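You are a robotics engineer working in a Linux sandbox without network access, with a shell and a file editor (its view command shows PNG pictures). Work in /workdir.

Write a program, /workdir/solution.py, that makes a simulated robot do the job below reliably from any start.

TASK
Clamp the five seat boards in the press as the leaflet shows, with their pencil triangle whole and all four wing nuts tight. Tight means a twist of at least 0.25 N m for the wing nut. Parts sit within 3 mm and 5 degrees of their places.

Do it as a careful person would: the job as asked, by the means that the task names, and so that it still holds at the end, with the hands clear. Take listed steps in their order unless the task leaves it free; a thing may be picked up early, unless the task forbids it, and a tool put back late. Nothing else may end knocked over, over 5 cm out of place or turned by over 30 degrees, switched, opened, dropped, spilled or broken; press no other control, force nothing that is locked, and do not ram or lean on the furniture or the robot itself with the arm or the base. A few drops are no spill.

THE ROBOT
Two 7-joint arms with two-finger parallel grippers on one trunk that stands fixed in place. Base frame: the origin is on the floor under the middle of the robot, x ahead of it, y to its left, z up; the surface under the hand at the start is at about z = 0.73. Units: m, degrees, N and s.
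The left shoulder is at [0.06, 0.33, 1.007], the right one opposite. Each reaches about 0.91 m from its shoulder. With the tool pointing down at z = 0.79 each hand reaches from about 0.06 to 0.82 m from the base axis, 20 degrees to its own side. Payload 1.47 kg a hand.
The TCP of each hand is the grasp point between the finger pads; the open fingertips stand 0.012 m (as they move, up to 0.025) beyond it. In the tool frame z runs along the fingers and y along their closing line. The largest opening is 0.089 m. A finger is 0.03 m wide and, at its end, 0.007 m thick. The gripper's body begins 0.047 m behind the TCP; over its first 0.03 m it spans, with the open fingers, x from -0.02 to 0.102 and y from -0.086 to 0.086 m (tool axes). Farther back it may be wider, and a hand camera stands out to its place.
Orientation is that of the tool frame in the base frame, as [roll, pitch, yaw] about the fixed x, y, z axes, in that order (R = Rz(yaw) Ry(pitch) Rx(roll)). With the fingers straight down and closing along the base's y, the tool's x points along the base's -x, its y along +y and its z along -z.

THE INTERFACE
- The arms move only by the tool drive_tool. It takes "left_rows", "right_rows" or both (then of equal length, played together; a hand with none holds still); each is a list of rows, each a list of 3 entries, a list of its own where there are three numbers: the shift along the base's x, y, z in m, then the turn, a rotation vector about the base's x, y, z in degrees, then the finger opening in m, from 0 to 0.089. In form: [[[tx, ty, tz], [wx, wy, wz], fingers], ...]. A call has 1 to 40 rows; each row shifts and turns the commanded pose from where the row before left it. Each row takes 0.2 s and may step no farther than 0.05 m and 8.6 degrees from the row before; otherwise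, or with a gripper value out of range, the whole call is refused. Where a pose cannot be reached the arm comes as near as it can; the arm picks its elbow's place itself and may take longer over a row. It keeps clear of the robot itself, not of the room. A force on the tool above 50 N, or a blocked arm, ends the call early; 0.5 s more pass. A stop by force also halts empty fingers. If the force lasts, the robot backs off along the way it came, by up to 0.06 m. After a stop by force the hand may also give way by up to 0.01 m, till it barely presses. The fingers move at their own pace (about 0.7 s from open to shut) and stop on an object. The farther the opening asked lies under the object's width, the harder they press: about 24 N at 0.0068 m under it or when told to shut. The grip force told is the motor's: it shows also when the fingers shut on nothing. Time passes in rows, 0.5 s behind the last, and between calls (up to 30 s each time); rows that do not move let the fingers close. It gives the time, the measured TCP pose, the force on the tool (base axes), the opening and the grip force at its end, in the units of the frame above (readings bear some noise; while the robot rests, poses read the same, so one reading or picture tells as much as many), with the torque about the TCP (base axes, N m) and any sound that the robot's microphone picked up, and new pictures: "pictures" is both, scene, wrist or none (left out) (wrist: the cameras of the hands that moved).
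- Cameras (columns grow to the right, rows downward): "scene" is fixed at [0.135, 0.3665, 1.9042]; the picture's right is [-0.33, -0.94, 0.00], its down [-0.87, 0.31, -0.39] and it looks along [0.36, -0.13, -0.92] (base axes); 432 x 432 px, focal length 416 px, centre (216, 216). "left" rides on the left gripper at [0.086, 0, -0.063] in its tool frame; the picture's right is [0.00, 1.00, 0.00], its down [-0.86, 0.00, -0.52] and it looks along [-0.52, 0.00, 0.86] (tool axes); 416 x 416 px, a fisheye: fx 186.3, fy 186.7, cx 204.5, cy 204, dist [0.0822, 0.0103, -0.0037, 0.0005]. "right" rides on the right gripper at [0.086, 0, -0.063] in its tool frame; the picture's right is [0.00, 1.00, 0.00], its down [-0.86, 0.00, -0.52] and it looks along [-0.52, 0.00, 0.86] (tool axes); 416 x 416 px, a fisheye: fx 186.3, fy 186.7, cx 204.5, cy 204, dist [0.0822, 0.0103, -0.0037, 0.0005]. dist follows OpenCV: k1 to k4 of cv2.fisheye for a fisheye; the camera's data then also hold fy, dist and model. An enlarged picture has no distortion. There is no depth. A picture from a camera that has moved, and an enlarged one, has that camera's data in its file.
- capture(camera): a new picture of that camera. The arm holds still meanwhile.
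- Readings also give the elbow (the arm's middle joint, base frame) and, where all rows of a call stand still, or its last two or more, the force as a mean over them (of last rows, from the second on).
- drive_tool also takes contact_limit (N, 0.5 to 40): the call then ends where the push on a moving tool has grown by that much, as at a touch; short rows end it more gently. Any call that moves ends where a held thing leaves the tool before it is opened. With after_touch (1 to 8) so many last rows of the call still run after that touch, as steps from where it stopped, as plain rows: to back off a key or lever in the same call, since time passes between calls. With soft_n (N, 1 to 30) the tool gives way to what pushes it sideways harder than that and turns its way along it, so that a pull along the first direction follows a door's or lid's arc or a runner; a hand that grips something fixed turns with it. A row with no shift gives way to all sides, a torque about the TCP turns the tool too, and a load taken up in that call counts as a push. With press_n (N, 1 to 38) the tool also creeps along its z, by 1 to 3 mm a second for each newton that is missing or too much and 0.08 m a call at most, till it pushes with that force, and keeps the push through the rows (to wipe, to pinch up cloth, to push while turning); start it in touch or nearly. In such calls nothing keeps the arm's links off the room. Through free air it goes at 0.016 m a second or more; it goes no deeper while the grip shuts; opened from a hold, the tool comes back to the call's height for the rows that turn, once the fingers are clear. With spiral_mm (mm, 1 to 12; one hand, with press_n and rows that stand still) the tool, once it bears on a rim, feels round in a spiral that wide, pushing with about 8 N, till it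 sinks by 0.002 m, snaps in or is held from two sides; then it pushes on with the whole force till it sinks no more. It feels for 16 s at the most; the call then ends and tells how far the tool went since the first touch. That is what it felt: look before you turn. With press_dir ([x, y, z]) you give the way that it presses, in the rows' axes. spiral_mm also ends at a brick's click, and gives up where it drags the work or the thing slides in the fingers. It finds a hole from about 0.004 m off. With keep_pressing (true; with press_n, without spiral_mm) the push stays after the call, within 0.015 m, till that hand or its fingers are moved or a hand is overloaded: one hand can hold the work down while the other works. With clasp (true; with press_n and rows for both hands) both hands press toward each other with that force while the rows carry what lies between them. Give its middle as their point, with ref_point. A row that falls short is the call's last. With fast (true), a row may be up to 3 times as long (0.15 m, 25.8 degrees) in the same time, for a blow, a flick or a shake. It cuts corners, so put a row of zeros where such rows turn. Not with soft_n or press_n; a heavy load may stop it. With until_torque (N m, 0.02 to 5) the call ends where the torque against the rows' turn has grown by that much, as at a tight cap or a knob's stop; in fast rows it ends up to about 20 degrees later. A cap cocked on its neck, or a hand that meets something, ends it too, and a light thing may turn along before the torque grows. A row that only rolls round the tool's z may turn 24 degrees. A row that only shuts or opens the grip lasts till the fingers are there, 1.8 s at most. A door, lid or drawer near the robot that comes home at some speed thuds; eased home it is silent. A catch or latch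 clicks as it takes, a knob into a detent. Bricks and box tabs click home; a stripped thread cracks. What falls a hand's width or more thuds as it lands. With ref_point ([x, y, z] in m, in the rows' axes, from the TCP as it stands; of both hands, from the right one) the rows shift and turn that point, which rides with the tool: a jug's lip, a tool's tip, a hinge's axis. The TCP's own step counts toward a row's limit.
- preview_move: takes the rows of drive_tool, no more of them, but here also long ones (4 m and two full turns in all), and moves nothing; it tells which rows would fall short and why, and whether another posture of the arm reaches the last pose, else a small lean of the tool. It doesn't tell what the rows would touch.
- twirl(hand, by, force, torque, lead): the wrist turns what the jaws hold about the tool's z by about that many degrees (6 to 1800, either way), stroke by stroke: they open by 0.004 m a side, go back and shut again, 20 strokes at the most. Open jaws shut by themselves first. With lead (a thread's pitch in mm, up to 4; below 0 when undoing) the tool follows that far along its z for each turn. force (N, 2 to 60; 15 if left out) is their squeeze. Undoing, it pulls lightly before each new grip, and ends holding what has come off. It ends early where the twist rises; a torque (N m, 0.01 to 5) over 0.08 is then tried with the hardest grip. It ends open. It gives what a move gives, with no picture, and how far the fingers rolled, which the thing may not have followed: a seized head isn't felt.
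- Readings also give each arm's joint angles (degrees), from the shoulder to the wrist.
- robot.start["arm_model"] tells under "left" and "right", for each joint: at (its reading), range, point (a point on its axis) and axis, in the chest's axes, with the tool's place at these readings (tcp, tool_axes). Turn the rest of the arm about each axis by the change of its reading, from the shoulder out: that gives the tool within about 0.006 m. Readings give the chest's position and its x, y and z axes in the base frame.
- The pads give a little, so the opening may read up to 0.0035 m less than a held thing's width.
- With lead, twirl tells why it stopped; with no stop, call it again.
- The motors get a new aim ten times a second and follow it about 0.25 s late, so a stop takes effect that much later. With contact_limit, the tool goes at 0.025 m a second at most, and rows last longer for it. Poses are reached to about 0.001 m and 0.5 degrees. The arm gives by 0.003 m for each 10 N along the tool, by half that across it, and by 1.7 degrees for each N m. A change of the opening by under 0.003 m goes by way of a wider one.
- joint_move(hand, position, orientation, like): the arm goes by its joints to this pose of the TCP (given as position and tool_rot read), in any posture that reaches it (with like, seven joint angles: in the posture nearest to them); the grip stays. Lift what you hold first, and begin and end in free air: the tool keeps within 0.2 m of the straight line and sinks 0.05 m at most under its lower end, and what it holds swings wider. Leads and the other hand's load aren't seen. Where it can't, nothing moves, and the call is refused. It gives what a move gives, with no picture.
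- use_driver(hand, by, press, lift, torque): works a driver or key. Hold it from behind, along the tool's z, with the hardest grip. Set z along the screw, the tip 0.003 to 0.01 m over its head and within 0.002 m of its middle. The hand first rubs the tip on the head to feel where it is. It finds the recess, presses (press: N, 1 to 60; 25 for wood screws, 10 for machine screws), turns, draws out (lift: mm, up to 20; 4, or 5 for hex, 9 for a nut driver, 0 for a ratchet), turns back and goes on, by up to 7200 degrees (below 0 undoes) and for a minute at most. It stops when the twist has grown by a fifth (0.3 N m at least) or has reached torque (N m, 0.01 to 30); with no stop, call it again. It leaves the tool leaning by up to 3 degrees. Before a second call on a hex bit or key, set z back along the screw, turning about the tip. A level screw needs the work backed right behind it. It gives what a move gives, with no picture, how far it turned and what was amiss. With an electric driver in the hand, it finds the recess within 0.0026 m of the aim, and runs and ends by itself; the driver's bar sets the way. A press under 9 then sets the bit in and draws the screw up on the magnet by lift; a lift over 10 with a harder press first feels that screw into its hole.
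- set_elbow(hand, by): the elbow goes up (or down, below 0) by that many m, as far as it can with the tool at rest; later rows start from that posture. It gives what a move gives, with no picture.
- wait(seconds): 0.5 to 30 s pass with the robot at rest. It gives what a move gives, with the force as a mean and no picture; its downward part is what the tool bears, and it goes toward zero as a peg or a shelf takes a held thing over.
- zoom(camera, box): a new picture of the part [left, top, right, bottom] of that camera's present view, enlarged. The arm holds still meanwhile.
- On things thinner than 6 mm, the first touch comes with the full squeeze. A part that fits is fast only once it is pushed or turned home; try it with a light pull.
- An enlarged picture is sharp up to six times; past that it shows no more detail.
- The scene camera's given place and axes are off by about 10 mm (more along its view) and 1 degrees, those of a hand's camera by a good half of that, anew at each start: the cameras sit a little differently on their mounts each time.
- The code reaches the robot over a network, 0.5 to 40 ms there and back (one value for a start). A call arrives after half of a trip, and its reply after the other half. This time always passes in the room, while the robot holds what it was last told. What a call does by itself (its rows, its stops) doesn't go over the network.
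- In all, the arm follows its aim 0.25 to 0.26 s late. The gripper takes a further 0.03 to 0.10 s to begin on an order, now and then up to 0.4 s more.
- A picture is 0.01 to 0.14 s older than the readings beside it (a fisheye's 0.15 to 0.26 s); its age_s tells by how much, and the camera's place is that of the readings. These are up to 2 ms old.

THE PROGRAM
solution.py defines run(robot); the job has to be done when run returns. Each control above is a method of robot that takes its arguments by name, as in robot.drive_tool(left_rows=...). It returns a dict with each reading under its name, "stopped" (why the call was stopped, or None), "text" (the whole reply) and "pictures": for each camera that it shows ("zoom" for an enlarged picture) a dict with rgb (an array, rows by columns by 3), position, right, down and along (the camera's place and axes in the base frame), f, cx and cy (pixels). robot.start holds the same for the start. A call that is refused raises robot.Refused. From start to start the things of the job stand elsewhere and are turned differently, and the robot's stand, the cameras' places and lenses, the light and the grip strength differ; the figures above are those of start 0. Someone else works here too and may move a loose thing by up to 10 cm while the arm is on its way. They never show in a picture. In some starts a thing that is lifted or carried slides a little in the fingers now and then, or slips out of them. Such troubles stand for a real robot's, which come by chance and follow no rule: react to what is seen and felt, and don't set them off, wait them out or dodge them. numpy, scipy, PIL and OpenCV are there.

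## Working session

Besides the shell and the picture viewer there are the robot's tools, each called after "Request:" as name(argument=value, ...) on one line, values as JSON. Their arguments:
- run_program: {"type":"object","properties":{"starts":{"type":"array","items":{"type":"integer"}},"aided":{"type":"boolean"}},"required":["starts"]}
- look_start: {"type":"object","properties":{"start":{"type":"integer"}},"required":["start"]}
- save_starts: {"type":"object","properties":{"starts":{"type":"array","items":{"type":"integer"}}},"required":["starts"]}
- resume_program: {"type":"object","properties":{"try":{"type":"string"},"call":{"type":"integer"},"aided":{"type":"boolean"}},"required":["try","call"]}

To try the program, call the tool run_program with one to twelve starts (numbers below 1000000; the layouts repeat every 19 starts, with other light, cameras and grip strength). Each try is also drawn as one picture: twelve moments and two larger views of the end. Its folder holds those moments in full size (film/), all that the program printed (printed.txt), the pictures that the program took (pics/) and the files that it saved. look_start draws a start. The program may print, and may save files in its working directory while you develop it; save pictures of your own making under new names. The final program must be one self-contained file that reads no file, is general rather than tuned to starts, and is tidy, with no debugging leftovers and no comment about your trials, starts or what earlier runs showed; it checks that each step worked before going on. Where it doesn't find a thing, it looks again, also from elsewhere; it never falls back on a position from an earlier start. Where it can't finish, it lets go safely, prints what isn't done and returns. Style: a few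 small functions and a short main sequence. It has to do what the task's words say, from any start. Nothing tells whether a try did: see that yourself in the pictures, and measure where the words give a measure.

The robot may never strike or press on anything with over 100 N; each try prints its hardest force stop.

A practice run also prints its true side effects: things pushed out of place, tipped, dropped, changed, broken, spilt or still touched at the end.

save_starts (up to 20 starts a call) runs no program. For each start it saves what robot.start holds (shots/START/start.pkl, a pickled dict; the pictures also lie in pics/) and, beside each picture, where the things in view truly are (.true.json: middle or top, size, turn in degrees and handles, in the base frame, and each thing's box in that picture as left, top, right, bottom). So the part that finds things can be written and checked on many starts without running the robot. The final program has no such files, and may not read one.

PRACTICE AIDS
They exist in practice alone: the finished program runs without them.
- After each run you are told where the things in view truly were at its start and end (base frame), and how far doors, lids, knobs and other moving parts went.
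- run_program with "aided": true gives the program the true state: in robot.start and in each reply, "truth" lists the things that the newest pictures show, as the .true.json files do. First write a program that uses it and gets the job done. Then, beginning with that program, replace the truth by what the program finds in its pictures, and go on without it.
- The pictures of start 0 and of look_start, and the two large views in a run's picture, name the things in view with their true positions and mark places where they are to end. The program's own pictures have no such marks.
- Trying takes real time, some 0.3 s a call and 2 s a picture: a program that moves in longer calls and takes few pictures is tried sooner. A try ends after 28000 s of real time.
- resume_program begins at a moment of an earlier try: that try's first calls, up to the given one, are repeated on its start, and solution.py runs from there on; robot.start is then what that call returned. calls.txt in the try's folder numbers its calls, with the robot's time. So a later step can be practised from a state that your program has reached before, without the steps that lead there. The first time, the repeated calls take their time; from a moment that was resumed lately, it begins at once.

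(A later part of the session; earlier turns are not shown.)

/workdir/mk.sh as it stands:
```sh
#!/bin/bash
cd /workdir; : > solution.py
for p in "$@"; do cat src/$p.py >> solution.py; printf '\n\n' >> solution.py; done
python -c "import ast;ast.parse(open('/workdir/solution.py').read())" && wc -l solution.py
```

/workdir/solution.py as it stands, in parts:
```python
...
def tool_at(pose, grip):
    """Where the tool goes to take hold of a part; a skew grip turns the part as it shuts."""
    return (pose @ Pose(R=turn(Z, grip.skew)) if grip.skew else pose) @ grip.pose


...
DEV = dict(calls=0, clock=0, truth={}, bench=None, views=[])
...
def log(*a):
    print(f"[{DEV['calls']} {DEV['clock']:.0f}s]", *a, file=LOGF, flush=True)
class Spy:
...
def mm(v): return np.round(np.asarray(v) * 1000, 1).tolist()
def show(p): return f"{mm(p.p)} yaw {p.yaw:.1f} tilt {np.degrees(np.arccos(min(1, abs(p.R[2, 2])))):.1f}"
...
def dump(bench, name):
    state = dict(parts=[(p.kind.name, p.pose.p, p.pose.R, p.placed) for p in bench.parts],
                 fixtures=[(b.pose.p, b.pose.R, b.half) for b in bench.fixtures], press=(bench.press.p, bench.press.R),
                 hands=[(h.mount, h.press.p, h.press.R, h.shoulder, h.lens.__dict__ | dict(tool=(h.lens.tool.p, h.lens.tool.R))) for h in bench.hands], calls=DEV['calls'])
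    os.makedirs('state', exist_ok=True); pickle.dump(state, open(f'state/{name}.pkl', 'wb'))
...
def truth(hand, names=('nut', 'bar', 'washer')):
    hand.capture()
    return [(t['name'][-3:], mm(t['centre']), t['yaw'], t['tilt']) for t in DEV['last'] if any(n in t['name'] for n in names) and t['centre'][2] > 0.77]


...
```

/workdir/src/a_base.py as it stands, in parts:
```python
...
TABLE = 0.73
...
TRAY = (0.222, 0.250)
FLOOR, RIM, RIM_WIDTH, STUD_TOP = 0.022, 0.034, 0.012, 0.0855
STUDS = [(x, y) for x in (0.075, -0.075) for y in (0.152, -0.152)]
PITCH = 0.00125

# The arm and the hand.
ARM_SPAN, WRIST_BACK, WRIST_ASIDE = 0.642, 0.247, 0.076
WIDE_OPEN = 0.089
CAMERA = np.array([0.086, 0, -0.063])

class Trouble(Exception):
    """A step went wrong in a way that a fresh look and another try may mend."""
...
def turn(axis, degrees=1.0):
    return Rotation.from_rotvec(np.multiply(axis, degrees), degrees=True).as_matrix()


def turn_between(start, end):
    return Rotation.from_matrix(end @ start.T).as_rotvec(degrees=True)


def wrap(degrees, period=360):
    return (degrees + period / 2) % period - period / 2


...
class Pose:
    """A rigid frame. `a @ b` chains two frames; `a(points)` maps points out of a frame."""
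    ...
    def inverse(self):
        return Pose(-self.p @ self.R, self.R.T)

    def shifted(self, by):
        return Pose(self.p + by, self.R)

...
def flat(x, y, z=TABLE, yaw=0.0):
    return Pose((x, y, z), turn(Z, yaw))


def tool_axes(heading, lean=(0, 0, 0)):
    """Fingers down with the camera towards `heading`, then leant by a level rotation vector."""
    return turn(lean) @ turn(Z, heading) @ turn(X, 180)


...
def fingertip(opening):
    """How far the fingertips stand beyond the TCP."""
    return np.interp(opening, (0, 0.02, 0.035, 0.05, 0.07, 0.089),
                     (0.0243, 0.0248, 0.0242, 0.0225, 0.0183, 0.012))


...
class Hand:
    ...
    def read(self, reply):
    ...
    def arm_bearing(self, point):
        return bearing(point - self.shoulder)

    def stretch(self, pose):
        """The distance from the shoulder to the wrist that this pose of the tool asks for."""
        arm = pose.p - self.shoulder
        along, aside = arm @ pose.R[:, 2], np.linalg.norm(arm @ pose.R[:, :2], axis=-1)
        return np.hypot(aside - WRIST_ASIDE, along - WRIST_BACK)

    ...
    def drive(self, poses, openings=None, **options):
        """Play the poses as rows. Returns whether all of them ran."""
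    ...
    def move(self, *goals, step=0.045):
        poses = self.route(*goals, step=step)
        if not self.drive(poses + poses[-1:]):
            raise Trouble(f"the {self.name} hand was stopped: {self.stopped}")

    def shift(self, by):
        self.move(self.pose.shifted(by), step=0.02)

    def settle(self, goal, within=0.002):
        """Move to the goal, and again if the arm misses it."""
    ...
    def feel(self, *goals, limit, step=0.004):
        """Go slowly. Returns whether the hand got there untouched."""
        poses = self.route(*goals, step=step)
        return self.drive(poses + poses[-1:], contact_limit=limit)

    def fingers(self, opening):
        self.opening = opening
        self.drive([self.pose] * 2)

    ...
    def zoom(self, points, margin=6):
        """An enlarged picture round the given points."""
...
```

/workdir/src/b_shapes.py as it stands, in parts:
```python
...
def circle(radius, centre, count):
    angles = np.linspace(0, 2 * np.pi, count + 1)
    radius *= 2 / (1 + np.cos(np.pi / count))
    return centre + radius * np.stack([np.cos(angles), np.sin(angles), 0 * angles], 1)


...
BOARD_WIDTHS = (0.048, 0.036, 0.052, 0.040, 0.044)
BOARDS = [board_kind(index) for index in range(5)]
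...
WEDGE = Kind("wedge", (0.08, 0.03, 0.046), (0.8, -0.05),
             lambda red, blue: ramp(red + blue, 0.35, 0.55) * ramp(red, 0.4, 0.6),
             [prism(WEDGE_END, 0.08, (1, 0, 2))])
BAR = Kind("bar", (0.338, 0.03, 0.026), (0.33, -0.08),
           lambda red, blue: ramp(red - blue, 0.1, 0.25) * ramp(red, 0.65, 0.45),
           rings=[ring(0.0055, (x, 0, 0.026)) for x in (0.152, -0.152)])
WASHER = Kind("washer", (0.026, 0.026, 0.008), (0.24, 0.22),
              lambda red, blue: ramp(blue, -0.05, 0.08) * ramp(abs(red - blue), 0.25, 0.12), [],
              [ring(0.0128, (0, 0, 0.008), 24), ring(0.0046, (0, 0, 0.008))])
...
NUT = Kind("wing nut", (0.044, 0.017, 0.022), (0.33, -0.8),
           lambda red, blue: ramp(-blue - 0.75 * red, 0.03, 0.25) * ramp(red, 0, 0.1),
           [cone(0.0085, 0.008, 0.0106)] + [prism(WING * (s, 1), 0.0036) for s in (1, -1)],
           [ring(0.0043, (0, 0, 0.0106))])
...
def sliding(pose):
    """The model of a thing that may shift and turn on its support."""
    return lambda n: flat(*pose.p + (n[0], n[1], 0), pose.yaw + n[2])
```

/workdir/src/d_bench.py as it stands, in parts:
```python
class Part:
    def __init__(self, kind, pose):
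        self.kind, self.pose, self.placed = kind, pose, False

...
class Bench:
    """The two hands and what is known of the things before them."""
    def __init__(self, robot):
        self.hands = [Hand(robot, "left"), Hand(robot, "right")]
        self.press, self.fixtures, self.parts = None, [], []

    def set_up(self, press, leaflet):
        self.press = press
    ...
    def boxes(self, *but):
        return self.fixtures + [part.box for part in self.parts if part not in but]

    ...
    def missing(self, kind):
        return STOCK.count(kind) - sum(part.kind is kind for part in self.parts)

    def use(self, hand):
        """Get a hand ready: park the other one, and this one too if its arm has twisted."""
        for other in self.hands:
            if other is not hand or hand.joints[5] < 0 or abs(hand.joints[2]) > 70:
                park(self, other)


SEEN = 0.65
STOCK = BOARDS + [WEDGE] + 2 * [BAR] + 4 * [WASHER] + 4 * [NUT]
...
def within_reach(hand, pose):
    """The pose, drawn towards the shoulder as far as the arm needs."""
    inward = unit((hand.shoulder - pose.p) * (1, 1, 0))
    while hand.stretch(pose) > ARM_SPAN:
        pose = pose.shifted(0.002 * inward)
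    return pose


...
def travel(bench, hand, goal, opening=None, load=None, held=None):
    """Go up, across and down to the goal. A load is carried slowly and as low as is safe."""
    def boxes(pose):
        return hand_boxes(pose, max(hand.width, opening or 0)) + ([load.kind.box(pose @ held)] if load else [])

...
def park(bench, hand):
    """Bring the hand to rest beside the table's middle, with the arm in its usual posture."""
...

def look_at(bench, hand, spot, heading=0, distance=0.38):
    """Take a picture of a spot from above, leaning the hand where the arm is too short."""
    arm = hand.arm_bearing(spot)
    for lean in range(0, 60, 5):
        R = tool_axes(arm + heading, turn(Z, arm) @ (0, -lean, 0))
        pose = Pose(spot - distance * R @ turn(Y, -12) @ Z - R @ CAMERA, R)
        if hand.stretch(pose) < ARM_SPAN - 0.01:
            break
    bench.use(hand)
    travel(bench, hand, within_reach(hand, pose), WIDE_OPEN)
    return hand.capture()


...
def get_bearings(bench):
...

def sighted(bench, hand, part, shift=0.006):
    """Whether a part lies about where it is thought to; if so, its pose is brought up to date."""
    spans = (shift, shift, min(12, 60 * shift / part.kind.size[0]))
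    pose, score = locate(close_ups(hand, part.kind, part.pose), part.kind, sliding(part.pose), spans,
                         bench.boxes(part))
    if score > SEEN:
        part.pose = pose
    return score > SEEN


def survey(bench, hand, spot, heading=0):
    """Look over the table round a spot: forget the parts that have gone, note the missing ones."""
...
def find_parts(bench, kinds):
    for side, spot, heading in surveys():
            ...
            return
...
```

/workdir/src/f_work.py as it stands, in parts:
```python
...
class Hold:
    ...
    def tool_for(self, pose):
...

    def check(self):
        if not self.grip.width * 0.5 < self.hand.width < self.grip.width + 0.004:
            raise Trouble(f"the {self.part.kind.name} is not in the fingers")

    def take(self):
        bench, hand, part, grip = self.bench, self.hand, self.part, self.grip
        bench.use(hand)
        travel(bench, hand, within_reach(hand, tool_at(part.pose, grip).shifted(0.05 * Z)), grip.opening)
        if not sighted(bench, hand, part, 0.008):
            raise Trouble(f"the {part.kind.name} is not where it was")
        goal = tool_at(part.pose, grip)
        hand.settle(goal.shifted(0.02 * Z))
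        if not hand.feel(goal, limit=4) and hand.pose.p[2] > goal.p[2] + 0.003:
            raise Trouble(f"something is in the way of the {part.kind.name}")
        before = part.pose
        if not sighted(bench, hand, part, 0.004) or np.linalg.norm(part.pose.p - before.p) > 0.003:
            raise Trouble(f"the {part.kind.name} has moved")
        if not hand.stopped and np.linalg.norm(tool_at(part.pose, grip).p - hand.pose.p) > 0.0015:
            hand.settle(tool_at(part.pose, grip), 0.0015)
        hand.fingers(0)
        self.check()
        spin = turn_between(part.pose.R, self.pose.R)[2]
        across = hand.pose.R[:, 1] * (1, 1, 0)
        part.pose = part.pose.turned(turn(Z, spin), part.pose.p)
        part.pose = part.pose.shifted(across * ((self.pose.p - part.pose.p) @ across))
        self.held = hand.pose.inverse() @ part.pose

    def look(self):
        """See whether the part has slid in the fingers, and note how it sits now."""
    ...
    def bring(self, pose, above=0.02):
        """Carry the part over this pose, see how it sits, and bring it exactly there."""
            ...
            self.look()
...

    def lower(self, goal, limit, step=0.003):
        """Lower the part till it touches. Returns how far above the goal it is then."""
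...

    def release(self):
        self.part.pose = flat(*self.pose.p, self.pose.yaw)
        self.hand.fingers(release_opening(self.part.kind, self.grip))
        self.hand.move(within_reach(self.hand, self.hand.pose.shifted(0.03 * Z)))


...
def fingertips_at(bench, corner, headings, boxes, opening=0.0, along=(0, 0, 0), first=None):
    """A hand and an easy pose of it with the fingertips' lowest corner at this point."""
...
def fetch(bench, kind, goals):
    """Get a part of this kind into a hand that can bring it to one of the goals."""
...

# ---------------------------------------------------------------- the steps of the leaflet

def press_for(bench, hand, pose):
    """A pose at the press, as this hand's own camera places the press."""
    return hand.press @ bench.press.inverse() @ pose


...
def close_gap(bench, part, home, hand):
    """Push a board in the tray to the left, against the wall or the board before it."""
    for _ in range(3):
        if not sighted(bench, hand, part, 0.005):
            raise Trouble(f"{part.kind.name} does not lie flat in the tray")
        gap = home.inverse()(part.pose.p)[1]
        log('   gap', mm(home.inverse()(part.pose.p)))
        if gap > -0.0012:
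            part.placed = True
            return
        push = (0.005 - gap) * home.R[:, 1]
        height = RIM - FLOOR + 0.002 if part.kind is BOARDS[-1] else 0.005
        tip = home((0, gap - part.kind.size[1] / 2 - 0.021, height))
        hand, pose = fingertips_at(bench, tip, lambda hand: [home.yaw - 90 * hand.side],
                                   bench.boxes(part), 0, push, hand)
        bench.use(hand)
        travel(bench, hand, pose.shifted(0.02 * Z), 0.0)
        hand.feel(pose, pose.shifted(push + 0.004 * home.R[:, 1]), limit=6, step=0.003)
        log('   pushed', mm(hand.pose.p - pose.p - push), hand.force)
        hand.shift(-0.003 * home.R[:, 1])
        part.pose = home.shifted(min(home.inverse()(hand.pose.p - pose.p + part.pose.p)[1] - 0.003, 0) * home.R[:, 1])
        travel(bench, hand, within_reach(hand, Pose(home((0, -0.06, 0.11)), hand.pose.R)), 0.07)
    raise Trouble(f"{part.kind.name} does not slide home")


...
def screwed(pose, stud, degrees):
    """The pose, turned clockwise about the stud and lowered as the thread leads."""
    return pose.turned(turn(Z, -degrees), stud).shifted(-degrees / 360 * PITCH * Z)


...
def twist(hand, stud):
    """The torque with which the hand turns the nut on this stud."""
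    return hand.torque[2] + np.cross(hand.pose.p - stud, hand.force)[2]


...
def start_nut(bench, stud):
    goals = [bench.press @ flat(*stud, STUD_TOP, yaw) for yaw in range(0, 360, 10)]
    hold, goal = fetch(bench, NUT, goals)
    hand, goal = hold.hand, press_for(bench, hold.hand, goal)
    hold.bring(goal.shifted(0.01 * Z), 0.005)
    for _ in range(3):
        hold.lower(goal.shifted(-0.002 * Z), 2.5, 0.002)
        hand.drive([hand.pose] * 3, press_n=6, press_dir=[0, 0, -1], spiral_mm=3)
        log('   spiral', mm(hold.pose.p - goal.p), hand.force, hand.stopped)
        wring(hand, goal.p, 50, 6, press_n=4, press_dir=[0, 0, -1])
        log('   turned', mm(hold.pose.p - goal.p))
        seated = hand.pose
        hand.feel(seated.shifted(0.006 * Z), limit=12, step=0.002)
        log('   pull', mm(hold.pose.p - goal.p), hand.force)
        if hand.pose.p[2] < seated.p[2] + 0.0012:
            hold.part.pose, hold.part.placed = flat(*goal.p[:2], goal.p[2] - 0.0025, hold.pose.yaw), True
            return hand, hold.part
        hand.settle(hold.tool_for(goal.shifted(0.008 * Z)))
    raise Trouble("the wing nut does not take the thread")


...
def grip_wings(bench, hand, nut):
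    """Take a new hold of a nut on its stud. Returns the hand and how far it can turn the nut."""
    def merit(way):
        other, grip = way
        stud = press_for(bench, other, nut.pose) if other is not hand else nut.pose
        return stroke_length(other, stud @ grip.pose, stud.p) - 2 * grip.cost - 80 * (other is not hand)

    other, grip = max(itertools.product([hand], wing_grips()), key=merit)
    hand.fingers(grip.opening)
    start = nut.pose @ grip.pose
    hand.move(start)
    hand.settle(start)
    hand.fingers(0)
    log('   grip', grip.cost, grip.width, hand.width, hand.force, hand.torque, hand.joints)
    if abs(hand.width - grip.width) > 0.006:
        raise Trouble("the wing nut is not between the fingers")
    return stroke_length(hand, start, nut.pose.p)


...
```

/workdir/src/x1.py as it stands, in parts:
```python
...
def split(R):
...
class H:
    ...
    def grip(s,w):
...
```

```bash
cd /workdir && sed -n '/STEP spun/,$p' runs/019_start3/log.txt | sed "s/('[a-z]*', //g; s/\.0//g" | cut -c1-230 | head -90
```

```text
[826 1320s] STEP spun ['left', 'left', 'right', 'left']
[830 1326s]    clamp 004 [-1.8 -1.1  0.8] [0.   04 05]
[831 1328s]    wring 15 14.6 twist 017 [-0.25  07  02] [-5.5  1.9 -0.7] 004 [-0.5, -0.3, 36.7]
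[832 1330s]    wring 15 15.1 twist 089 [0.16 04 09] [-4.6 -0.1  0.1] 004 [-0.7, -0.3, 36.8]
[833 1331s]    wring 15 15 twist 059 [09 0.12 06] [-3.7 -0.5  0.5] 004 [-1.1, -0.4, 36.9]
[834 1331s] truth [[720, 98, 785], 90, 0), [571, 98, 785], 90, 0), [720, -55, 802], -176, 0), [570, 248, 802], -133, 0), [721, 250, 802], -85, 0), [570, -54, 802], 105, 0), [720, 249, 818], 149, 0), [570, -55, 817], 74, 0), [720, 
[840 1341s]    clamp 0041 [ 1.3  1.9 -0.2] [ 02  0.   -03]
[841 1343s]    wring 15 14.8 twist 043 [ 0.   -0.2   05] [6.1 1.9 0.1] 0041 [-0.2, 1.1, 37.2]
[842 1344s]    wring 15 14.7 twist 026 [ 07 -07  03] [ 3.5  2.2 -0.6] 0041 [-0.1, 1.1, 37.3]
[843 1346s]    wring 15 15.1 twist 035 [ 0.13 -05  04] [4.3 3.  0.3] 0041 [0.1, 1.2, 37.3]
[844 1346s] truth [[720, 98, 785], 90, 0), [571, 98, 785], 90, 0), [720, -55, 802], -176, 0), [570, 248, 802], -133, 0), [721, 250, 802], -85, 0), [570, -54, 802], 105, 0), [720, 249, 818], 149, 0), [570, -55, 817], 74, 0), [720, 
[850 1355s]    clamp 0041 [-1.8  0.6 -0.3] [03 0.   0.  ]
[851 1357s]    wring 15 14.7 twist 03 [-09 -02  03] [ 2.4 -1.2  0.5] 0041 [-1.1, 0.6, 36.8]
[852 1358s]    wring 15 15.1 twist 038 [-05  0.    04] [0.7 1.8 0.5] 0041 [-1.1, 0.6, 36.9]
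[853 1360s]    wring 15 15 twist 048 [ 08 -0.16  05] [ 3.5  0.4 -0.1] 0041 [-1.1, 0.6, 36.8]
[854 1360s] truth [[720, 98, 785], 90, 0), [571, 98, 785], 90, 0), [720, -55, 802], -176, 0), [570, 248, 802], -133, 0), [721, 250, 802], -85, 0), [570, -54, 802], 105, 0), [720, 249, 818], 149, 0), [570, -55, 817], 29, 0), [720, 
[860 1370s]    clamp 0041 [-0.8 -0.2 -0.5] [ 02 -01  0.  ]
[861 1371s]    wring 15 14.7 twist 023 [-03  01  02] [-1.9  1.8  0.8] 0041 [0.2, 1.2, 36.5]
[862 1373s]    wring 15 15.2 twist 014 [01 05 01] [-3.5 -0.1  0.8] 0041 [0.5, 1.2, 36.6]
[863 1375s]    wring 15 15 twist 063 [01 06 06] [-3.4 -1.7  0.8] 0041 [0.5, 1.2, 36.5]
[864 1375s] truth [[720, 98, 785], 90, 0), [571, 98, 785], 90, 0), [720, -55, 802], -176, 0), [570, 248, 802], -133, 0), [721, 250, 802], -85, 0), [570, -54, 802], 105, 0), [720, 249, 818], 149, 0), [570, -55, 817], 29, 0), [720, 
[870 1386s]    clamp 0039 [-2.6  2.6  0. ] [05 01 0.  ]
[871 1387s]    wring 15 15.3 twist 03 [07 0.1  03] [-1.4  2.   3.4] 0039 [-0.1, 0.4, 36.8]
[872 1389s]    wring 15 14.7 twist 049 [05 03 05] [1.7 3.9 2.2] 0039 [-0.1, 0.2, 36.8]
[873 1391s]    wring 15 14.9 twist 01 [08 02 01] [1.3 2.5 2.1] 0039 [-0.1, -0, 36.7]
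[874 1391s] truth [[720, 98, 785], 90, 0), [571, 98, 785], 90, 0), [720, -55, 802], -176, 0), [570, 248, 802], -133, 0), [721, 250, 802], -85, 0), [570, -54, 802], 105, 0), [720, 249, 818], 149, 0), [570, -55, 817], -15, 0), [720,
[880 1400s]    clamp 004 [-2.4  1.6 -0.6] [05 01 0.  ]
[881 1402s]    wring 15 14.7 twist 032 [08 07 03] [-5.   0.2  2. ] 004 [0.2, 0.4, 36.6]
[882 1404s]    wring 15 15.2 twist 063 [-02  0.27  06] [-6.7  1.3  3.1] 004 [0.2, 0.4, 36.5]
[883 1405s]    wring 15 14.9 twist 033 [02 0.13 03] [-6.   0.1  1.9] 004 [0.2, 0.5, 36.6]
[884 1405s] truth [[720, 98, 785], 90, 0), [571, 98, 785], 90, 0), [720, -55, 802], -176, 0), [570, 248, 802], -133, 0), [721, 250, 802], -85, 0), [570, -54, 802], 105, 0), [720, 249, 818], 149, 0), [570, -55, 817], -16, 0), [720,
[890 1414s]    clamp 0039 [1.1 0.5 0.5] [-04 -0.11 -06]
[891 1416s]    wring 15 14.9 twist 018 [02 03 02] [ 1.1 -2.6 -0.8] 0039 [0.9, -0.5, 37.1]
[892 1418s]    wring 15 15 twist 036 [-05 -06  04] [-4.5 -0.4  1.9] 0039 [0.6, -0.9, 37.2]
[893 1420s]    wring 15 15.1 twist 037 [02 02 04] [-2.5 -3.4  1.8] 0039 [0.1, -1.1, 37.2]
[894 1420s] truth [[720, 98, 785], 90, 0), [571, 98, 785], 90, 0), [720, -55, 802], -176, 0), [570, 248, 802], -133, 0), [721, 250, 802], -85, 0), [570, -54, 802], 105, 0), [720, 249, 818], 149, 0), [570, -55, 817], -60, 0), [720,
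[900 1430s]    clamp 0038 [ 2.4 -2.1  0.4] [-07 -06 -01]
[901 1432s]    wring 15 14.5 twist 027 [02 07 03] [ 2.7 -2.3 -0.3] 0038 [0.6, 0.5, 36.9]
[902 1433s]    wring 15 15.2 twist 058 [0.   01 06] [ 1.  -3.  -0.2] 0038 [0.6, 0.5, 36.9]
[903 1435s]    wring 15 15.1 twist 056 [0.   05 06] [ 2.3 -4.5 -0.6] 0038 [0.6, 0.4, 36.9]
[904 1435s] truth [[720, 98, 785], 90, 0), [571, 98, 785], 90, 0), [720, -55, 802], -176, 0), [570, 248, 802], -133, 0), [721, 250, 802], -85, 0), [570, -54, 802], 105, 0), [720, 249, 818], 149, 0), [570, -55, 817], -60, 0), [720,
[910 1444s]    clamp 0039 [-2.8 -0.7  0.7] [-01  06  0.  ]
[911 1446s]    wring 15 14.9 twist 044 [0.16 0.17 05] [-7.8  1.3  3. ] 0039 [-0.3, -0.7, 36.7]
[912 1447s]    wring 15 14.9 twist 021 [0.11 0.18 03] [-9.8  3.   4.1] 0039 [-0.5, -0.8, 36.6]
[913 1449s]    wring 15 15.3 twist 01 [0.13 0.15 02] [-10.    3.6   5.3] 0039 [-1, -0.6, 36.5]
[914 1449s] truth [[720, 98, 785], 90, 0), [571, 98, 785], 90, 0), [720, -55, 802], -176, 0), [570, 248, 802], -133, 0), [721, 250, 802], -85, 0), [570, -54, 802], 105, 0), [720, 249, 818], 149, 0), [570, -55, 817], -106, 0), [720
[920 1459s]    clamp 004 [0.9 1.8 0.2] [ 06 -02  03]
[921 1460s]    wring 15 14.7 twist 041 [0.   0.   04] [-1.5  2.7  0.6] 004 [0.3, 0.1, 37.2]
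[922 1462s]    wring 15 15.3 twist 071 [ 02 -03  07] [-1.4  2.   0. ] 004 [0.3, 0.1, 37.2]
[923 1464s]    wring 15 14.9 twist 06 [ 01 -04  06] [ 1.4  0.4 -2.5] 004 [0.3, 0.1, 37.2]
[924 1464s] truth [[720, 98, 785], 90, 0), [571, 98, 785], 90, 0), [720, -55, 802], -176, 0), [570, 248, 802], -133, 0), [721, 250, 802], -85, 0), [570, -54, 802], 105, 0), [720, 249, 818], 149, 0), [570, -55, 817], -106, 0), [720
[930 1474s]    clamp 0041 [-2.8  2.5  0.4] [ 05  07 -03]
[931 1476s]    wring 15 15 twist 069 [01 06 07] [-2.6  2.1  2.4] 0041 [-0.9, 0.5, 36.4]
[932 1477s]    wring 15 15.1 twist 03 [03 03 03] [-0.5  0.2  0.3] 0041 [-1, 0.5, 36.4]
[933 1479s]    wring 15 14.9 twist 029 [-01 -01  03] [-0.1  0.9  2.4] 0041 [-0.9, 0.5, 36.4]
[934 1479s] truth [[720, 98, 785], 90, 0), [571, 98, 785], 90, 0), [720, -55, 802], -176, 0), [570, 248, 802], -133, 0), [721, 250, 802], -85, 0), [570, -54, 802], 105, 0), [720, 249, 818], 149, 0), [570, -55, 817], -151, 0), [720
[940 1488s]    clamp 0038 [ 0.4 -0.3  0.3] [ 02 -01 -02]
[941 1491s]    wring 15 15 twist 02 [ 0.   -03  02] [ 0.6 -0.8 -2.3] 0038 [0.4, -0.1, 36.7]
[942 1492s]    wring 15 14.8 twist 04 [0.   02 04] [-1.9  1.5 -3. ] 0038 [0.4, -0.1, 36.7]
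[943 1494s]    wring 15 15.2 twist 04 [03 03 04] [-2.3 -1.2 -4.4] 0038 [0.3, -0, 36.7]
[944 1494s] truth [[720, 98, 785], 90, 0), [571, 98, 785], 90, 0), [720, -55, 802], -176, 0), [570, 248, 802], -133, 0), [721, 250, 802], -85, 0), [570, -54, 802], 105, 0), [720, 249, 818], 149, 0), [570, -55, 817], -151, 0), [720
[950 1507s]    clamp 004 [ 0.2 -0.8  1.3] [-01 -05  01]
[951 1508s]    wring 15 15.1 twist 072 [ 02 -02  07] [-2.6 -1.1  3. ] 004 [-0.2, 0.6, 37]
[952 1510s]    wring 15 14.9 twist 07 [ 04 -05  07] [-2.1  1.6  1.3] 004 [-0.2, 0.3, 36.9]
[953 1512s]    wring 15 14.9 twist 071 [-03  0.    07] [-1.8 -2.6 -0.2] 004 [-0.2, 0.2, 37]
[954 1512s] truth [[720, 98, 785], 90, 0), [571, 98, 785], 90, 0), [720, -55, 802], -176, 0), [570, 248, 802], -133, 0), [721, 250, 802], -85, 0), [570, -54, 802], 104, 0), [720, 249, 818], 149, 0), [570, -55, 816], 165, 0), [720,
[960 1521s]    clamp 0043 [-2.4  0.8  1.7] [0.   0.11 03]
[961 1523s]    wring 15 14.9 twist 09 [01 04 09] [-2.2 -0.1  4.1] 0043 [-0.2, 0.1, 36.8]
[962 1524s]    wring 15 14.8 twist 0.131 [-02  01  0.13] [-3.9 -0.6  4.9] 0043 [-0.3, 0.2, 36.8]
[963 1526s]    wring 15 14.9 twist 0.171 [0.   04 0.17] [-5.9  0.   5.9] 0043 [-0.3, 0.2, 36.8]
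[964 1526s] truth [[720, 98, 785], 90, 0), [571, 98, 785], 90, 0), [720, -55, 802], -176, 0), [570, 248, 802], -133, 0), [721, 250, 802], -85, 0), [570, -54, 802], 104, 0), [720, 249, 818], 149, 0), [570, -55, 817], 165, 0), [720,
[970 1535s]    clamp 004 [-1.1  0.6  0.3] [-07 -08 -03]
[971 1537s]    wring 15 14.3 twist 0.329 [-06 -0.21  0.33] [-3.7  2.6  0.6] 0043 [-0.6, 0.2, 37.6]
[972 1539s]    wring 15 15.1 twist 0.441 [-0.21 -0.24  0.44] [ 1.1 -2.3 -3.2] 0043 [-0.6, 0.1, 37.7]
[973 1541s]    wring 15 14.4 twist 0.689 [-07 -0.12  0.69] [ 0.   2.2 -1.7] 0052 [-0.4, -0.1, 38]
[974 1541s] truth [[720, 98, 785], 90, 0), [571, 98, 785], 90, 0), [720, -55, 802], -176, 0), [570, 248, 802], -133, 0), [721, 250, 802], -85, 0), [570, -54, 802], 104, 0), [720, 249, 818], 149, 0), [570, -55, 816], 123, 0), [720,
[980 1551s]    clamp 004 [1.4 2.8 0.6] [-05  0.24  03]
[981 1553s]    wring 15 13.9 twist 0.681 [04 09 0.68] [-1.8  2.1  4.8] 005 [0.3, 0.4, 36.7]
[982 1553s] truth [[720, 98, 785], 90, 0), [571, 98, 785], 90, 0), [720, -55, 802], -176, 0), [570, 248, 802], -133, 0), [721, 250, 802], -85, 0), [570, -54, 802], 104, 0), [720, 249, 818], 149, 0), [570, -55, 816], 123, 0), [720,
```

```bash
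cd /workdir && python - <<'E'
def sub(f,a,b):
    s=open(f).read(); assert s.count(a)==1,(f,a,s.count(a)); open(f,'w').write(s.replace(a,b))
s=open('src/f_work.py').read()
i=s.index('# ---------------------------------------------------------------- the steps of the leaflet')
open('src/f_work.py','w').write(s[:i].rstrip()+'\n')
f='src/b_shapes.py'
sub(f,"    return lambda n: flat(*pose.p + (n[0], n[1], 0), pose.yaw + n[2])","    return lambda n: Pose(pose.p + (n[0], n[1], 0), turn(Z, n[2]) @ pose.R)")
f='src/d_bench.py'
sub(f,"        self.press, self.fixtures, self.parts = None, [], []\n","        self.press, self.fixtures, self.parts = None, [], []\n        self.hold = self.handled = None\n")
sub(f,"def look_at(bench, hand, spot, heading=0, distance=0.38):","def look_at(bench, hand, spot, heading=0, distance=0.38, slant=12):")
sub(f,"R @ turn(Y, -12) @ Z","R @ turn(Y, -slant) @ Z")
f='src/f_work.py'
sub(f,'''    def check(self):
        if not self.grip.width * 0.5 < self.hand.width < self.grip.width + 0.004:
''','''    def holds(self):
        return self.grip.width * 0.5 < self.hand.width < self.grip.width + 0.004

    def check(self):
        if not self.holds():
''')
sub(f,'''        bench.use(hand)
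        travel(bench, hand, within_reach(hand, tool_at(part.pose, grip).shifted(0.05 * Z)), grip.opening)
''','''        bench.handled = part
        bench.use(hand)
        travel(bench, hand, within_reach(hand, tool_at(part.pose, grip).shifted(0.05 * Z)), grip.opening)
''')
sub(f,'''        self.held = hand.pose.inverse() @ part.pose

    def look''','''        self.held, bench.hold = hand.pose.inverse() @ part.pose, self

    def look''')
sub(f,'''        self.part.pose = flat(*self.pose.p, self.pose.yaw)
        self.hand.fingers''','''        self.part.pose, self.bench.hold = flat(*self.pose.p, self.pose.yaw), None
        self.hand.fingers''')
sub(f,'''    bench.use(hand)
    travel(bench, hand, within_reach(hand, pose.shifted(0.04 * Z)), 0.0)
''','''    bench.handled = part
    bench.use(hand)
    travel(bench, hand, within_reach(hand, pose.shifted(0.04 * Z)), 0.0)
''')
E
cat > src/g_steps.py <<'E'
# ---------------------------------------------------------------- the steps of the leaflet

def press_for(bench, hand, pose):
    """A pose at the press, as this hand's own camera places the press."""
    return hand.press @ bench.press.inverse() @ pose


def put_in(bench, kind, goals, way_in):
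    """Fetch a part, put it at one of the goals in the given way, and see that it is there."""
    hold, goal = fetch(bench, kind, goals)
    goal = press_for(bench, hold.hand, goal)
    for _ in range(3):
        if way_in(hold, goal):
            hold.release()
            hold.part.pose = goal
            if not sighted(bench, hold.hand, hold.part, 0.005):
                raise Trouble(f"the {kind.name} is not seen in its place")
            return hold.hand, hold.part
        hold.check()
    raise Trouble(f"the {kind.name} does not go into its place")


def into_tray(hold, goal):
    """Dip the board's near end into the tray, draw it to the wall, and lower the far end."""
    goal = goal @ Pose(-0.0012 * X)
    tilted = goal.turned(turn(-goal.R[:, 1], 4), goal(-0.11 * X)).shifted(0.003 * Z)
    hold.bring(tilted.shifted(0.007 * X + 0.014 * Z))
    way = [tilted.shifted(0.007 * X), tilted, goal.shifted(0.003 * Z)]
    return hold.hand.feel(*map(hold.tool_for, way), limit=18, step=0.003) and hold.lower(goal, 5) < 0.0035


def into_gap(hold, goal):
    hold.bring(goal.shifted(0.024 * Z))
    return hold.lower(goal, 15, 0.002) < 0.002


def over_stud(hold, goal):
    """Lower the part's hole over the stud, feeling round for it if the part bears on the tip."""
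    hold.bring(goal.shifted((TABLE + STUD_TOP + 0.006 - goal.p[2]) * Z))
    if hold.lower(goal, 4) < 0.004:
        return True
    hold.hand.drive([hold.hand.pose] * 3, press_n=8, press_dir=[0, 0, -1], spiral_mm=4)
    log('   spiral', mm(hold.pose.p - goal.p), hold.hand.force)
    return hold.lower(hold.pose.shifted((goal.p[2] - hold.pose.p[2]) * Z), 6) < 0.004


def board_home(bench, kind):
    return bench.press @ flat(0, TRAY[1] / 2 - sum(BOARD_WIDTHS[:BOARDS.index(kind)]) - kind.size[1] / 2, FLOOR)


def lay_board(bench, kind):
    gap = 0.016 if kind is BOARDS[-1] else 0.024
    close_gap(bench, *put_in(bench, kind, [board_home(bench, kind) @ Pose(-gap * Y)], into_tray))


def close_gap(bench, hand, part):
    """Push a board in the tray to the left, against the wall or the board before it."""
    home, width = board_home(bench, part.kind), part.kind.size[1]
    left = home.R[:, 1]
    for _ in range(3):
        gap = -home.inverse()(part.pose.p)[1]
        log('   gap', mm(home.inverse()(part.pose.p)))
        if gap < 0.0012:
            part.placed = True
            return
        height = RIM - FLOOR + 0.002 if part.kind is BOARDS[-1] else 0.005
        push = (gap + 0.005) * left
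        hand, pose = fingertips_at(bench, home((0, -gap - width / 2 - 0.021, height)),
                                   lambda hand: [home.yaw - 90 * hand.side], bench.boxes(part), 0, push, hand)
        bench.use(hand)
        travel(bench, hand, pose.shifted(0.02 * Z), 0.0)
        hand.feel(pose, pose.shifted(push + 0.004 * left), limit=6, step=0.003)
        log('   pushed', mm(hand.pose.p - pose.p - push), hand.force)
        part.pose = home.shifted(min((hand.pose.p - pose.p) @ left - gap - 0.006, 0) * left)
        hand.shift(-0.003 * left)
        travel(bench, hand, within_reach(hand, Pose(home((0, -0.06, 0.11)), hand.pose.R)), 0.07)
        if not sighted(bench, hand, part, 0.005):
            break
    raise Trouble(f"{part.kind.name} does not slide home")


def set_wedge(bench):
    goals = [bench.press @ flat(0, (WEDGE.size[1] - TRAY[1]) / 2, FLOOR, yaw) for yaw in (0, 180)]
    put_in(bench, WEDGE, goals, into_gap)[1].placed = True


def lay_bar(bench, x):
    goals = [bench.press @ flat(x, 0, FLOOR + 0.02, yaw) for yaw in (90, -90)]
    put_in(bench, BAR, goals, over_stud)[1].placed = True


def lay_washer(bench, stud):
    goals = [bench.press @ flat(*stud, FLOOR + 0.046, yaw) for yaw in range(0, 360, 10)]
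    put_in(bench, WASHER, goals, over_stud)[1].placed = True


# ---------------------------------------------------------------- the wing nuts

def screwed(pose, stud, degrees):
    """The pose, turned clockwise about the stud and lowered as the thread leads."""
    return pose.turned(turn(Z, -degrees), stud).shifted(-degrees / 360 * PITCH * Z)


def wring(hand, stud, degrees, step, **options):
    """Turn the tool about the stud, as far as the arm can follow. Returns how far it went."""
    before = hand.heading
    poses = (screwed(hand.pose, stud, angle) for angle in range(step, degrees + 1, step))
    hand.drive(list(itertools.takewhile(hand.reaches, poses)), **options)
    log('   wring', degrees, round(before - hand.heading, 1), 'twist', round(twist(hand, stud), 3), hand.torque, hand.force, hand.width, mm(hand.pose.p - stud))
    return before - hand.heading


def twist(hand, stud):
    """The torque with which the hand turns the nut on this stud."""
    return hand.torque[2] + np.cross(hand.pose.p - stud, hand.force)[2]


def start_nut(bench, stud):
    """Turn a wing nut on to the stud till it holds against a light pull."""
    goals = [bench.press @ flat(*stud, STUD_TOP, yaw) for yaw in range(0, 360, 10)]
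    hold, goal = fetch(bench, NUT, goals)
    hand, nut, goal = hold.hand, hold.part, press_for(bench, hold.hand, goal)
    hold.bring(goal.shifted(0.01 * Z), 0.005)
    for _ in range(3):
        hold.lower(goal.shifted(-0.002 * Z), 2.5, 0.002)
        hand.drive([hand.pose] * 3, press_n=6, press_dir=[0, 0, -1], spiral_mm=3)
        log('   spiral', mm(hold.pose.p - goal.p), hand.force, hand.stopped)
        wring(hand, goal.p, 50, 5, press_n=4, press_dir=[0, 0, -1])
        seated = hand.pose
        hand.feel(seated.shifted(0.006 * Z), limit=12, step=0.002)
        log('   pull', mm(hold.pose.p - goal.p), mm(hand.pose.p - seated.p), hand.force)
        hold.check()
        if hand.pose.p[2] < seated.p[2] + 0.0012:
            nut.pose = flat(*goal.p[:2], goal.p[2] - 0.0025, hold.pose.yaw)
            nut.placed, nut.hand, bench.hold = True, hand, None
            hand.fingers(CLEAR_OF_WINGS)
            return nut
        hand.settle(hold.tool_for(goal.shifted(0.008 * Z)))
    raise Trouble("the wing nut does not take the thread")


def astride(bench, nut, spare):
    """Put the open fingers astride a nut's wings, leaning the hand only as its reach demands.
    Returns that pose of the tool and how far the wrist can turn the nut from there."""
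    hand = nut.hand
    arm = hand.arm_bearing(nut.pose.p)
    ahead = 30 + wrap(nut.pose.yaw - arm - 30, 180)
    for lean in range(0, 36, 2):
        R = tool_axes(arm + ahead, turn(Z, arm) @ (0, -lean, 0))
        height = 0.0168 + 0.0085 * np.tan(np.radians(lean))
        pose = Pose(nut.pose.p + height * Z - (fingertip(0.01) - 0.004) * R[:, 2], R)
        if hand.stretch(pose) < ARM_SPAN - spare:
            break
    if np.linalg.norm(hand.pose.p - pose.p) > 0.02:
        bench.use(hand)
        travel(bench, hand, pose.shifted(0.02 * Z), CLEAR_OF_WINGS)
    if np.linalg.norm(hand.pose.p - pose.p) > 0.003 or np.linalg.norm(turn_between(hand.pose.R, pose.R)) > 5:
        hand.settle(pose)
    return pose, min(ahead + 90, 180)


def rolls(pose, degrees):
    return [pose @ Pose(R=turn(Z, angle)) for angle in np.linspace(0, degrees, int(abs(degrees) / 23) + 2)[1:]]


def run_down(bench, nut):
    """Spin a nut nearly down to its washer, half a turn at a time, in a loose grip."""
    hand, play = nut.hand, 14
    while (left := (nut.pose.p[2] - TABLE - NUT_SEAT) / PITCH * 360 - 60) > 1:
        start, room = astride(bench, nut, 0.008)
        stroke = min(left, room)
        forth = rolls(start, stroke + play)
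        back = rolls(forth[-1], -180 - play) if stroke < left else []
        openings = [CLEAR_OF_WINGS] + [0.011] * (len(forth) + 3) + [CLEAR_OF_WINGS] * 20
        if not hand.drive([start] * 2 + forth + forth[-1:] * 3 + back + back[-1:], openings):
            raise Trouble(f"the {hand.name} hand was stopped: {hand.stopped}")
        nut.pose = screwed(nut.pose, nut.pose.p, stroke)
    hand.shift(0.03 * Z)
    if not sighted(bench, hand, Part(NUT, nut.pose), 0.002, nut):
        log('NUT NOT SEEN')


def screw_on(bench, stud):
    run_down(bench, start_nut(bench, stud))


def tighten(bench, nut):
    """Turn a nut on by a quarter turn at most. Returns whether it was tight already."""
    hand, stud = nut.hand, nut.pose.p
    hand.settle(astride(bench, nut, 0.03)[0], 0.001)
    hand.fingers(0)
    log('   clamp', hand.width, hand.force, hand.torque)
    if not 0.002 < hand.width < 0.012:
        raise Trouble("the wing nut is not between the fingers")
    turned = wring(hand, stud, 90, 3, until_torque=float(max(TIGHT - twist(hand, stud), 0.12)))
    tight = bool(hand.stopped) and turned < 15
    nut.pose = screwed(nut.pose, stud, turned)
    hand.fingers(CLEAR_OF_WINGS)
    return tight


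def tighten_all(bench):
    """Go round the nuts till four in a row are tight, so that the bars come down level."""
    nuts = sorted((part for part in bench.parts if part.kind is NUT), key=lambda nut: nut.hand.name)
    in_a_row = 0
    for nut in nuts * 10:
        in_a_row = in_a_row + 1 if tighten(bench, nut) else 0
        if in_a_row == len(nuts):
            return
    raise Trouble("the wing nuts do not get tight")
E
python - <<'E'
def sub(f,a,b):
    s=open(f).read(); assert s.count(a)==1,(f,a,s.count(a)); open(f,'w').write(s.replace(a,b))
sub('/workdir/src/a_base.py','PITCH = 0.00125\n','PITCH, NUT_SEAT, TIGHT = 0.00125, 0.0758, 0.42\n')
sub('/workdir/src/a_base.py','WIDE_OPEN = 0.089\n','WIDE_OPEN, CLEAR_OF_WINGS = 0.089, 0.058\n')
sub('/workdir/src/d_bench.py','def sighted(bench, hand, part, shift=0.006):','def sighted(bench, hand, part, shift=0.006, *but):')
sub('/workdir/src/d_bench.py','''                         bench.boxes(part))
    if score > SEEN''','''                         bench.boxes(part, *but))
    if score > SEEN''')
sub('/workdir/src/d_bench.py','self.kind, self.pose, self.placed = kind, pose, False','self.kind, self.pose, self.placed, self.hand = kind, pose, False, None')
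E
cat > src/x_main.py <<'E'
START = int(os.getcwd().split('start')[-1].split('/')[0]) if 'start' in os.getcwd() else 0
RNG = np.random.default_rng(START)
_drive = Hand.drive
def dropping_drive(self, poses, openings=None, **options):
    if DEV.get('drop') is not None and self.opening == 0 and DEV['bench'].hold and len(poses) > 12 and not options:
        k = max(3, int(DEV.pop('drop') * len(poses)))
        w = self.width + 0.005
        _drive(self, poses[:k + 1], [0] * (k - 1) + [w] * 2)
        _drive(self, [self.pose] * 3, [0] * 3)
        self.stopped = 'the held thing left the tool (forced)'; log('FORCED DROP', show(DEV['bench'].hold.pose))
        return False
    return _drive(self, poses, openings, **options)
Hand.drive = dropping_drive

def record(bench, part, near):
    hand = min(bench.hands, key=lambda hand: np.linalg.norm(hand.shoulder - near.p))
    spot = np.array([*near.p[:2], TABLE + 0.02]); views = []; truth = {}
    half = 0.09 + part.kind.size[0] / 2
    for heading in (-110, 0, 110):
        views.append(look_at(bench, hand, spot, heading, 0.24 + 0.35 * part.kind.size[0], 25))
        truth.update({tuple(t['centre']): t for t in DEV.get('last', [])})
        views.append(hand.zoom(circle(half, spot, 12)))
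    os.makedirs('drops', exist_ok=True); dump(bench, f"drop{DEV['calls']}")
    pickle.dump(dict(kind=part.kind.name, near=(near.p, near.R), truth=list(truth.values()), state=f"drop{DEV['calls']}",
                     views=[v.__dict__ | dict(tool=(v.tool.p, v.tool.R)) for v in views]), open(f"drops/{DEV['calls']:04d}.pkl", 'wb'))
    cv2.imwrite(f"drops/{DEV['calls']:04d}.jpg", np.hstack([v.rgb for v in views[1::2]])[..., ::-1])

def recover(bench):
    hold, part = bench.hold, bench.handled
    if hold and hold.holds():
        raise RuntimeError('still holding')
    bench.hold = None
    near = hold.pose if hold else part.pose
    bench.parts.remove(part)
    for hand in bench.hands:
        if hand.opening < WIDE_OPEN:
            hand.fingers(min(hand.width + 0.01, WIDE_OPEN))
            hand.move(within_reach(hand, hand.pose.shifted(0.07 * Z)))
    if hold: record(bench, part, near)
    hand = min(bench.hands, key=lambda h: np.linalg.norm(h.shoulder - near.p))
    survey(bench, hand, near.p)
    return not any(bench.missing(k) for k in STOCK)


def run(robot):
    bench = DEV['bench'] = Bench(Spy(robot))
    first_drop = {100: 1, 101: 3, 102: 4, 103: 6, 104: 7, 105: 8}.get(START, 99)
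    try:
        get_bearings(bench)
        find_parts(bench, STOCK)
        steps = [(lay_board, kind) for kind in BOARDS] + [(set_wedge,)] + [(lay_bar, x) for x in (0.075, -0.075)] + [(lay_washer, s) for s in STUDS] + [(screw_on, s) for s in STUDS] + [(tighten_all,)]
        for k, (step, *args) in enumerate(steps):
            dump(bench, f'step{k}'); log('STEP', k, step.__name__)
            if k >= first_drop:
                if k == 16 or first_drop + 1 < k < 5: continue
                DEV['drop'] = RNG.uniform(0.55, 1.0)
            for attempt in range(3):
                try:
                    step(bench, *args)
                    break
                except Trouble as e:
                    log('TROUBLE', e, traceback.format_exc().split('\n')[-8:])
                    if k < first_drop: print('T', k, str(e)[:70])
                    if bench.hold is None and not any(w in str(e) for w in ('not where', 'has moved')) and k < first_drop: return
                    n = len(bench.parts); bench_missing = Bench.missing
                    ok = recover(bench)
                    if k >= first_drop: break
                    if not ok: print('lost'); return
            else:
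                return
        dump(bench, 'step17')
        for hand in bench.hands: park(bench, hand)
        print('done', DEV['clock'])
    except Exception as e:
        log(traceback.format_exc()); print('ERR', e)
E
./mk.sh a_base b_shapes c_map d_bench e_plan f_work g_steps z_dev x_main; python -m pyflakes solution.py 2>&1 | head; nproc
```

```text
1666 solution.py
python3.13: No module named pyflakes
2
```

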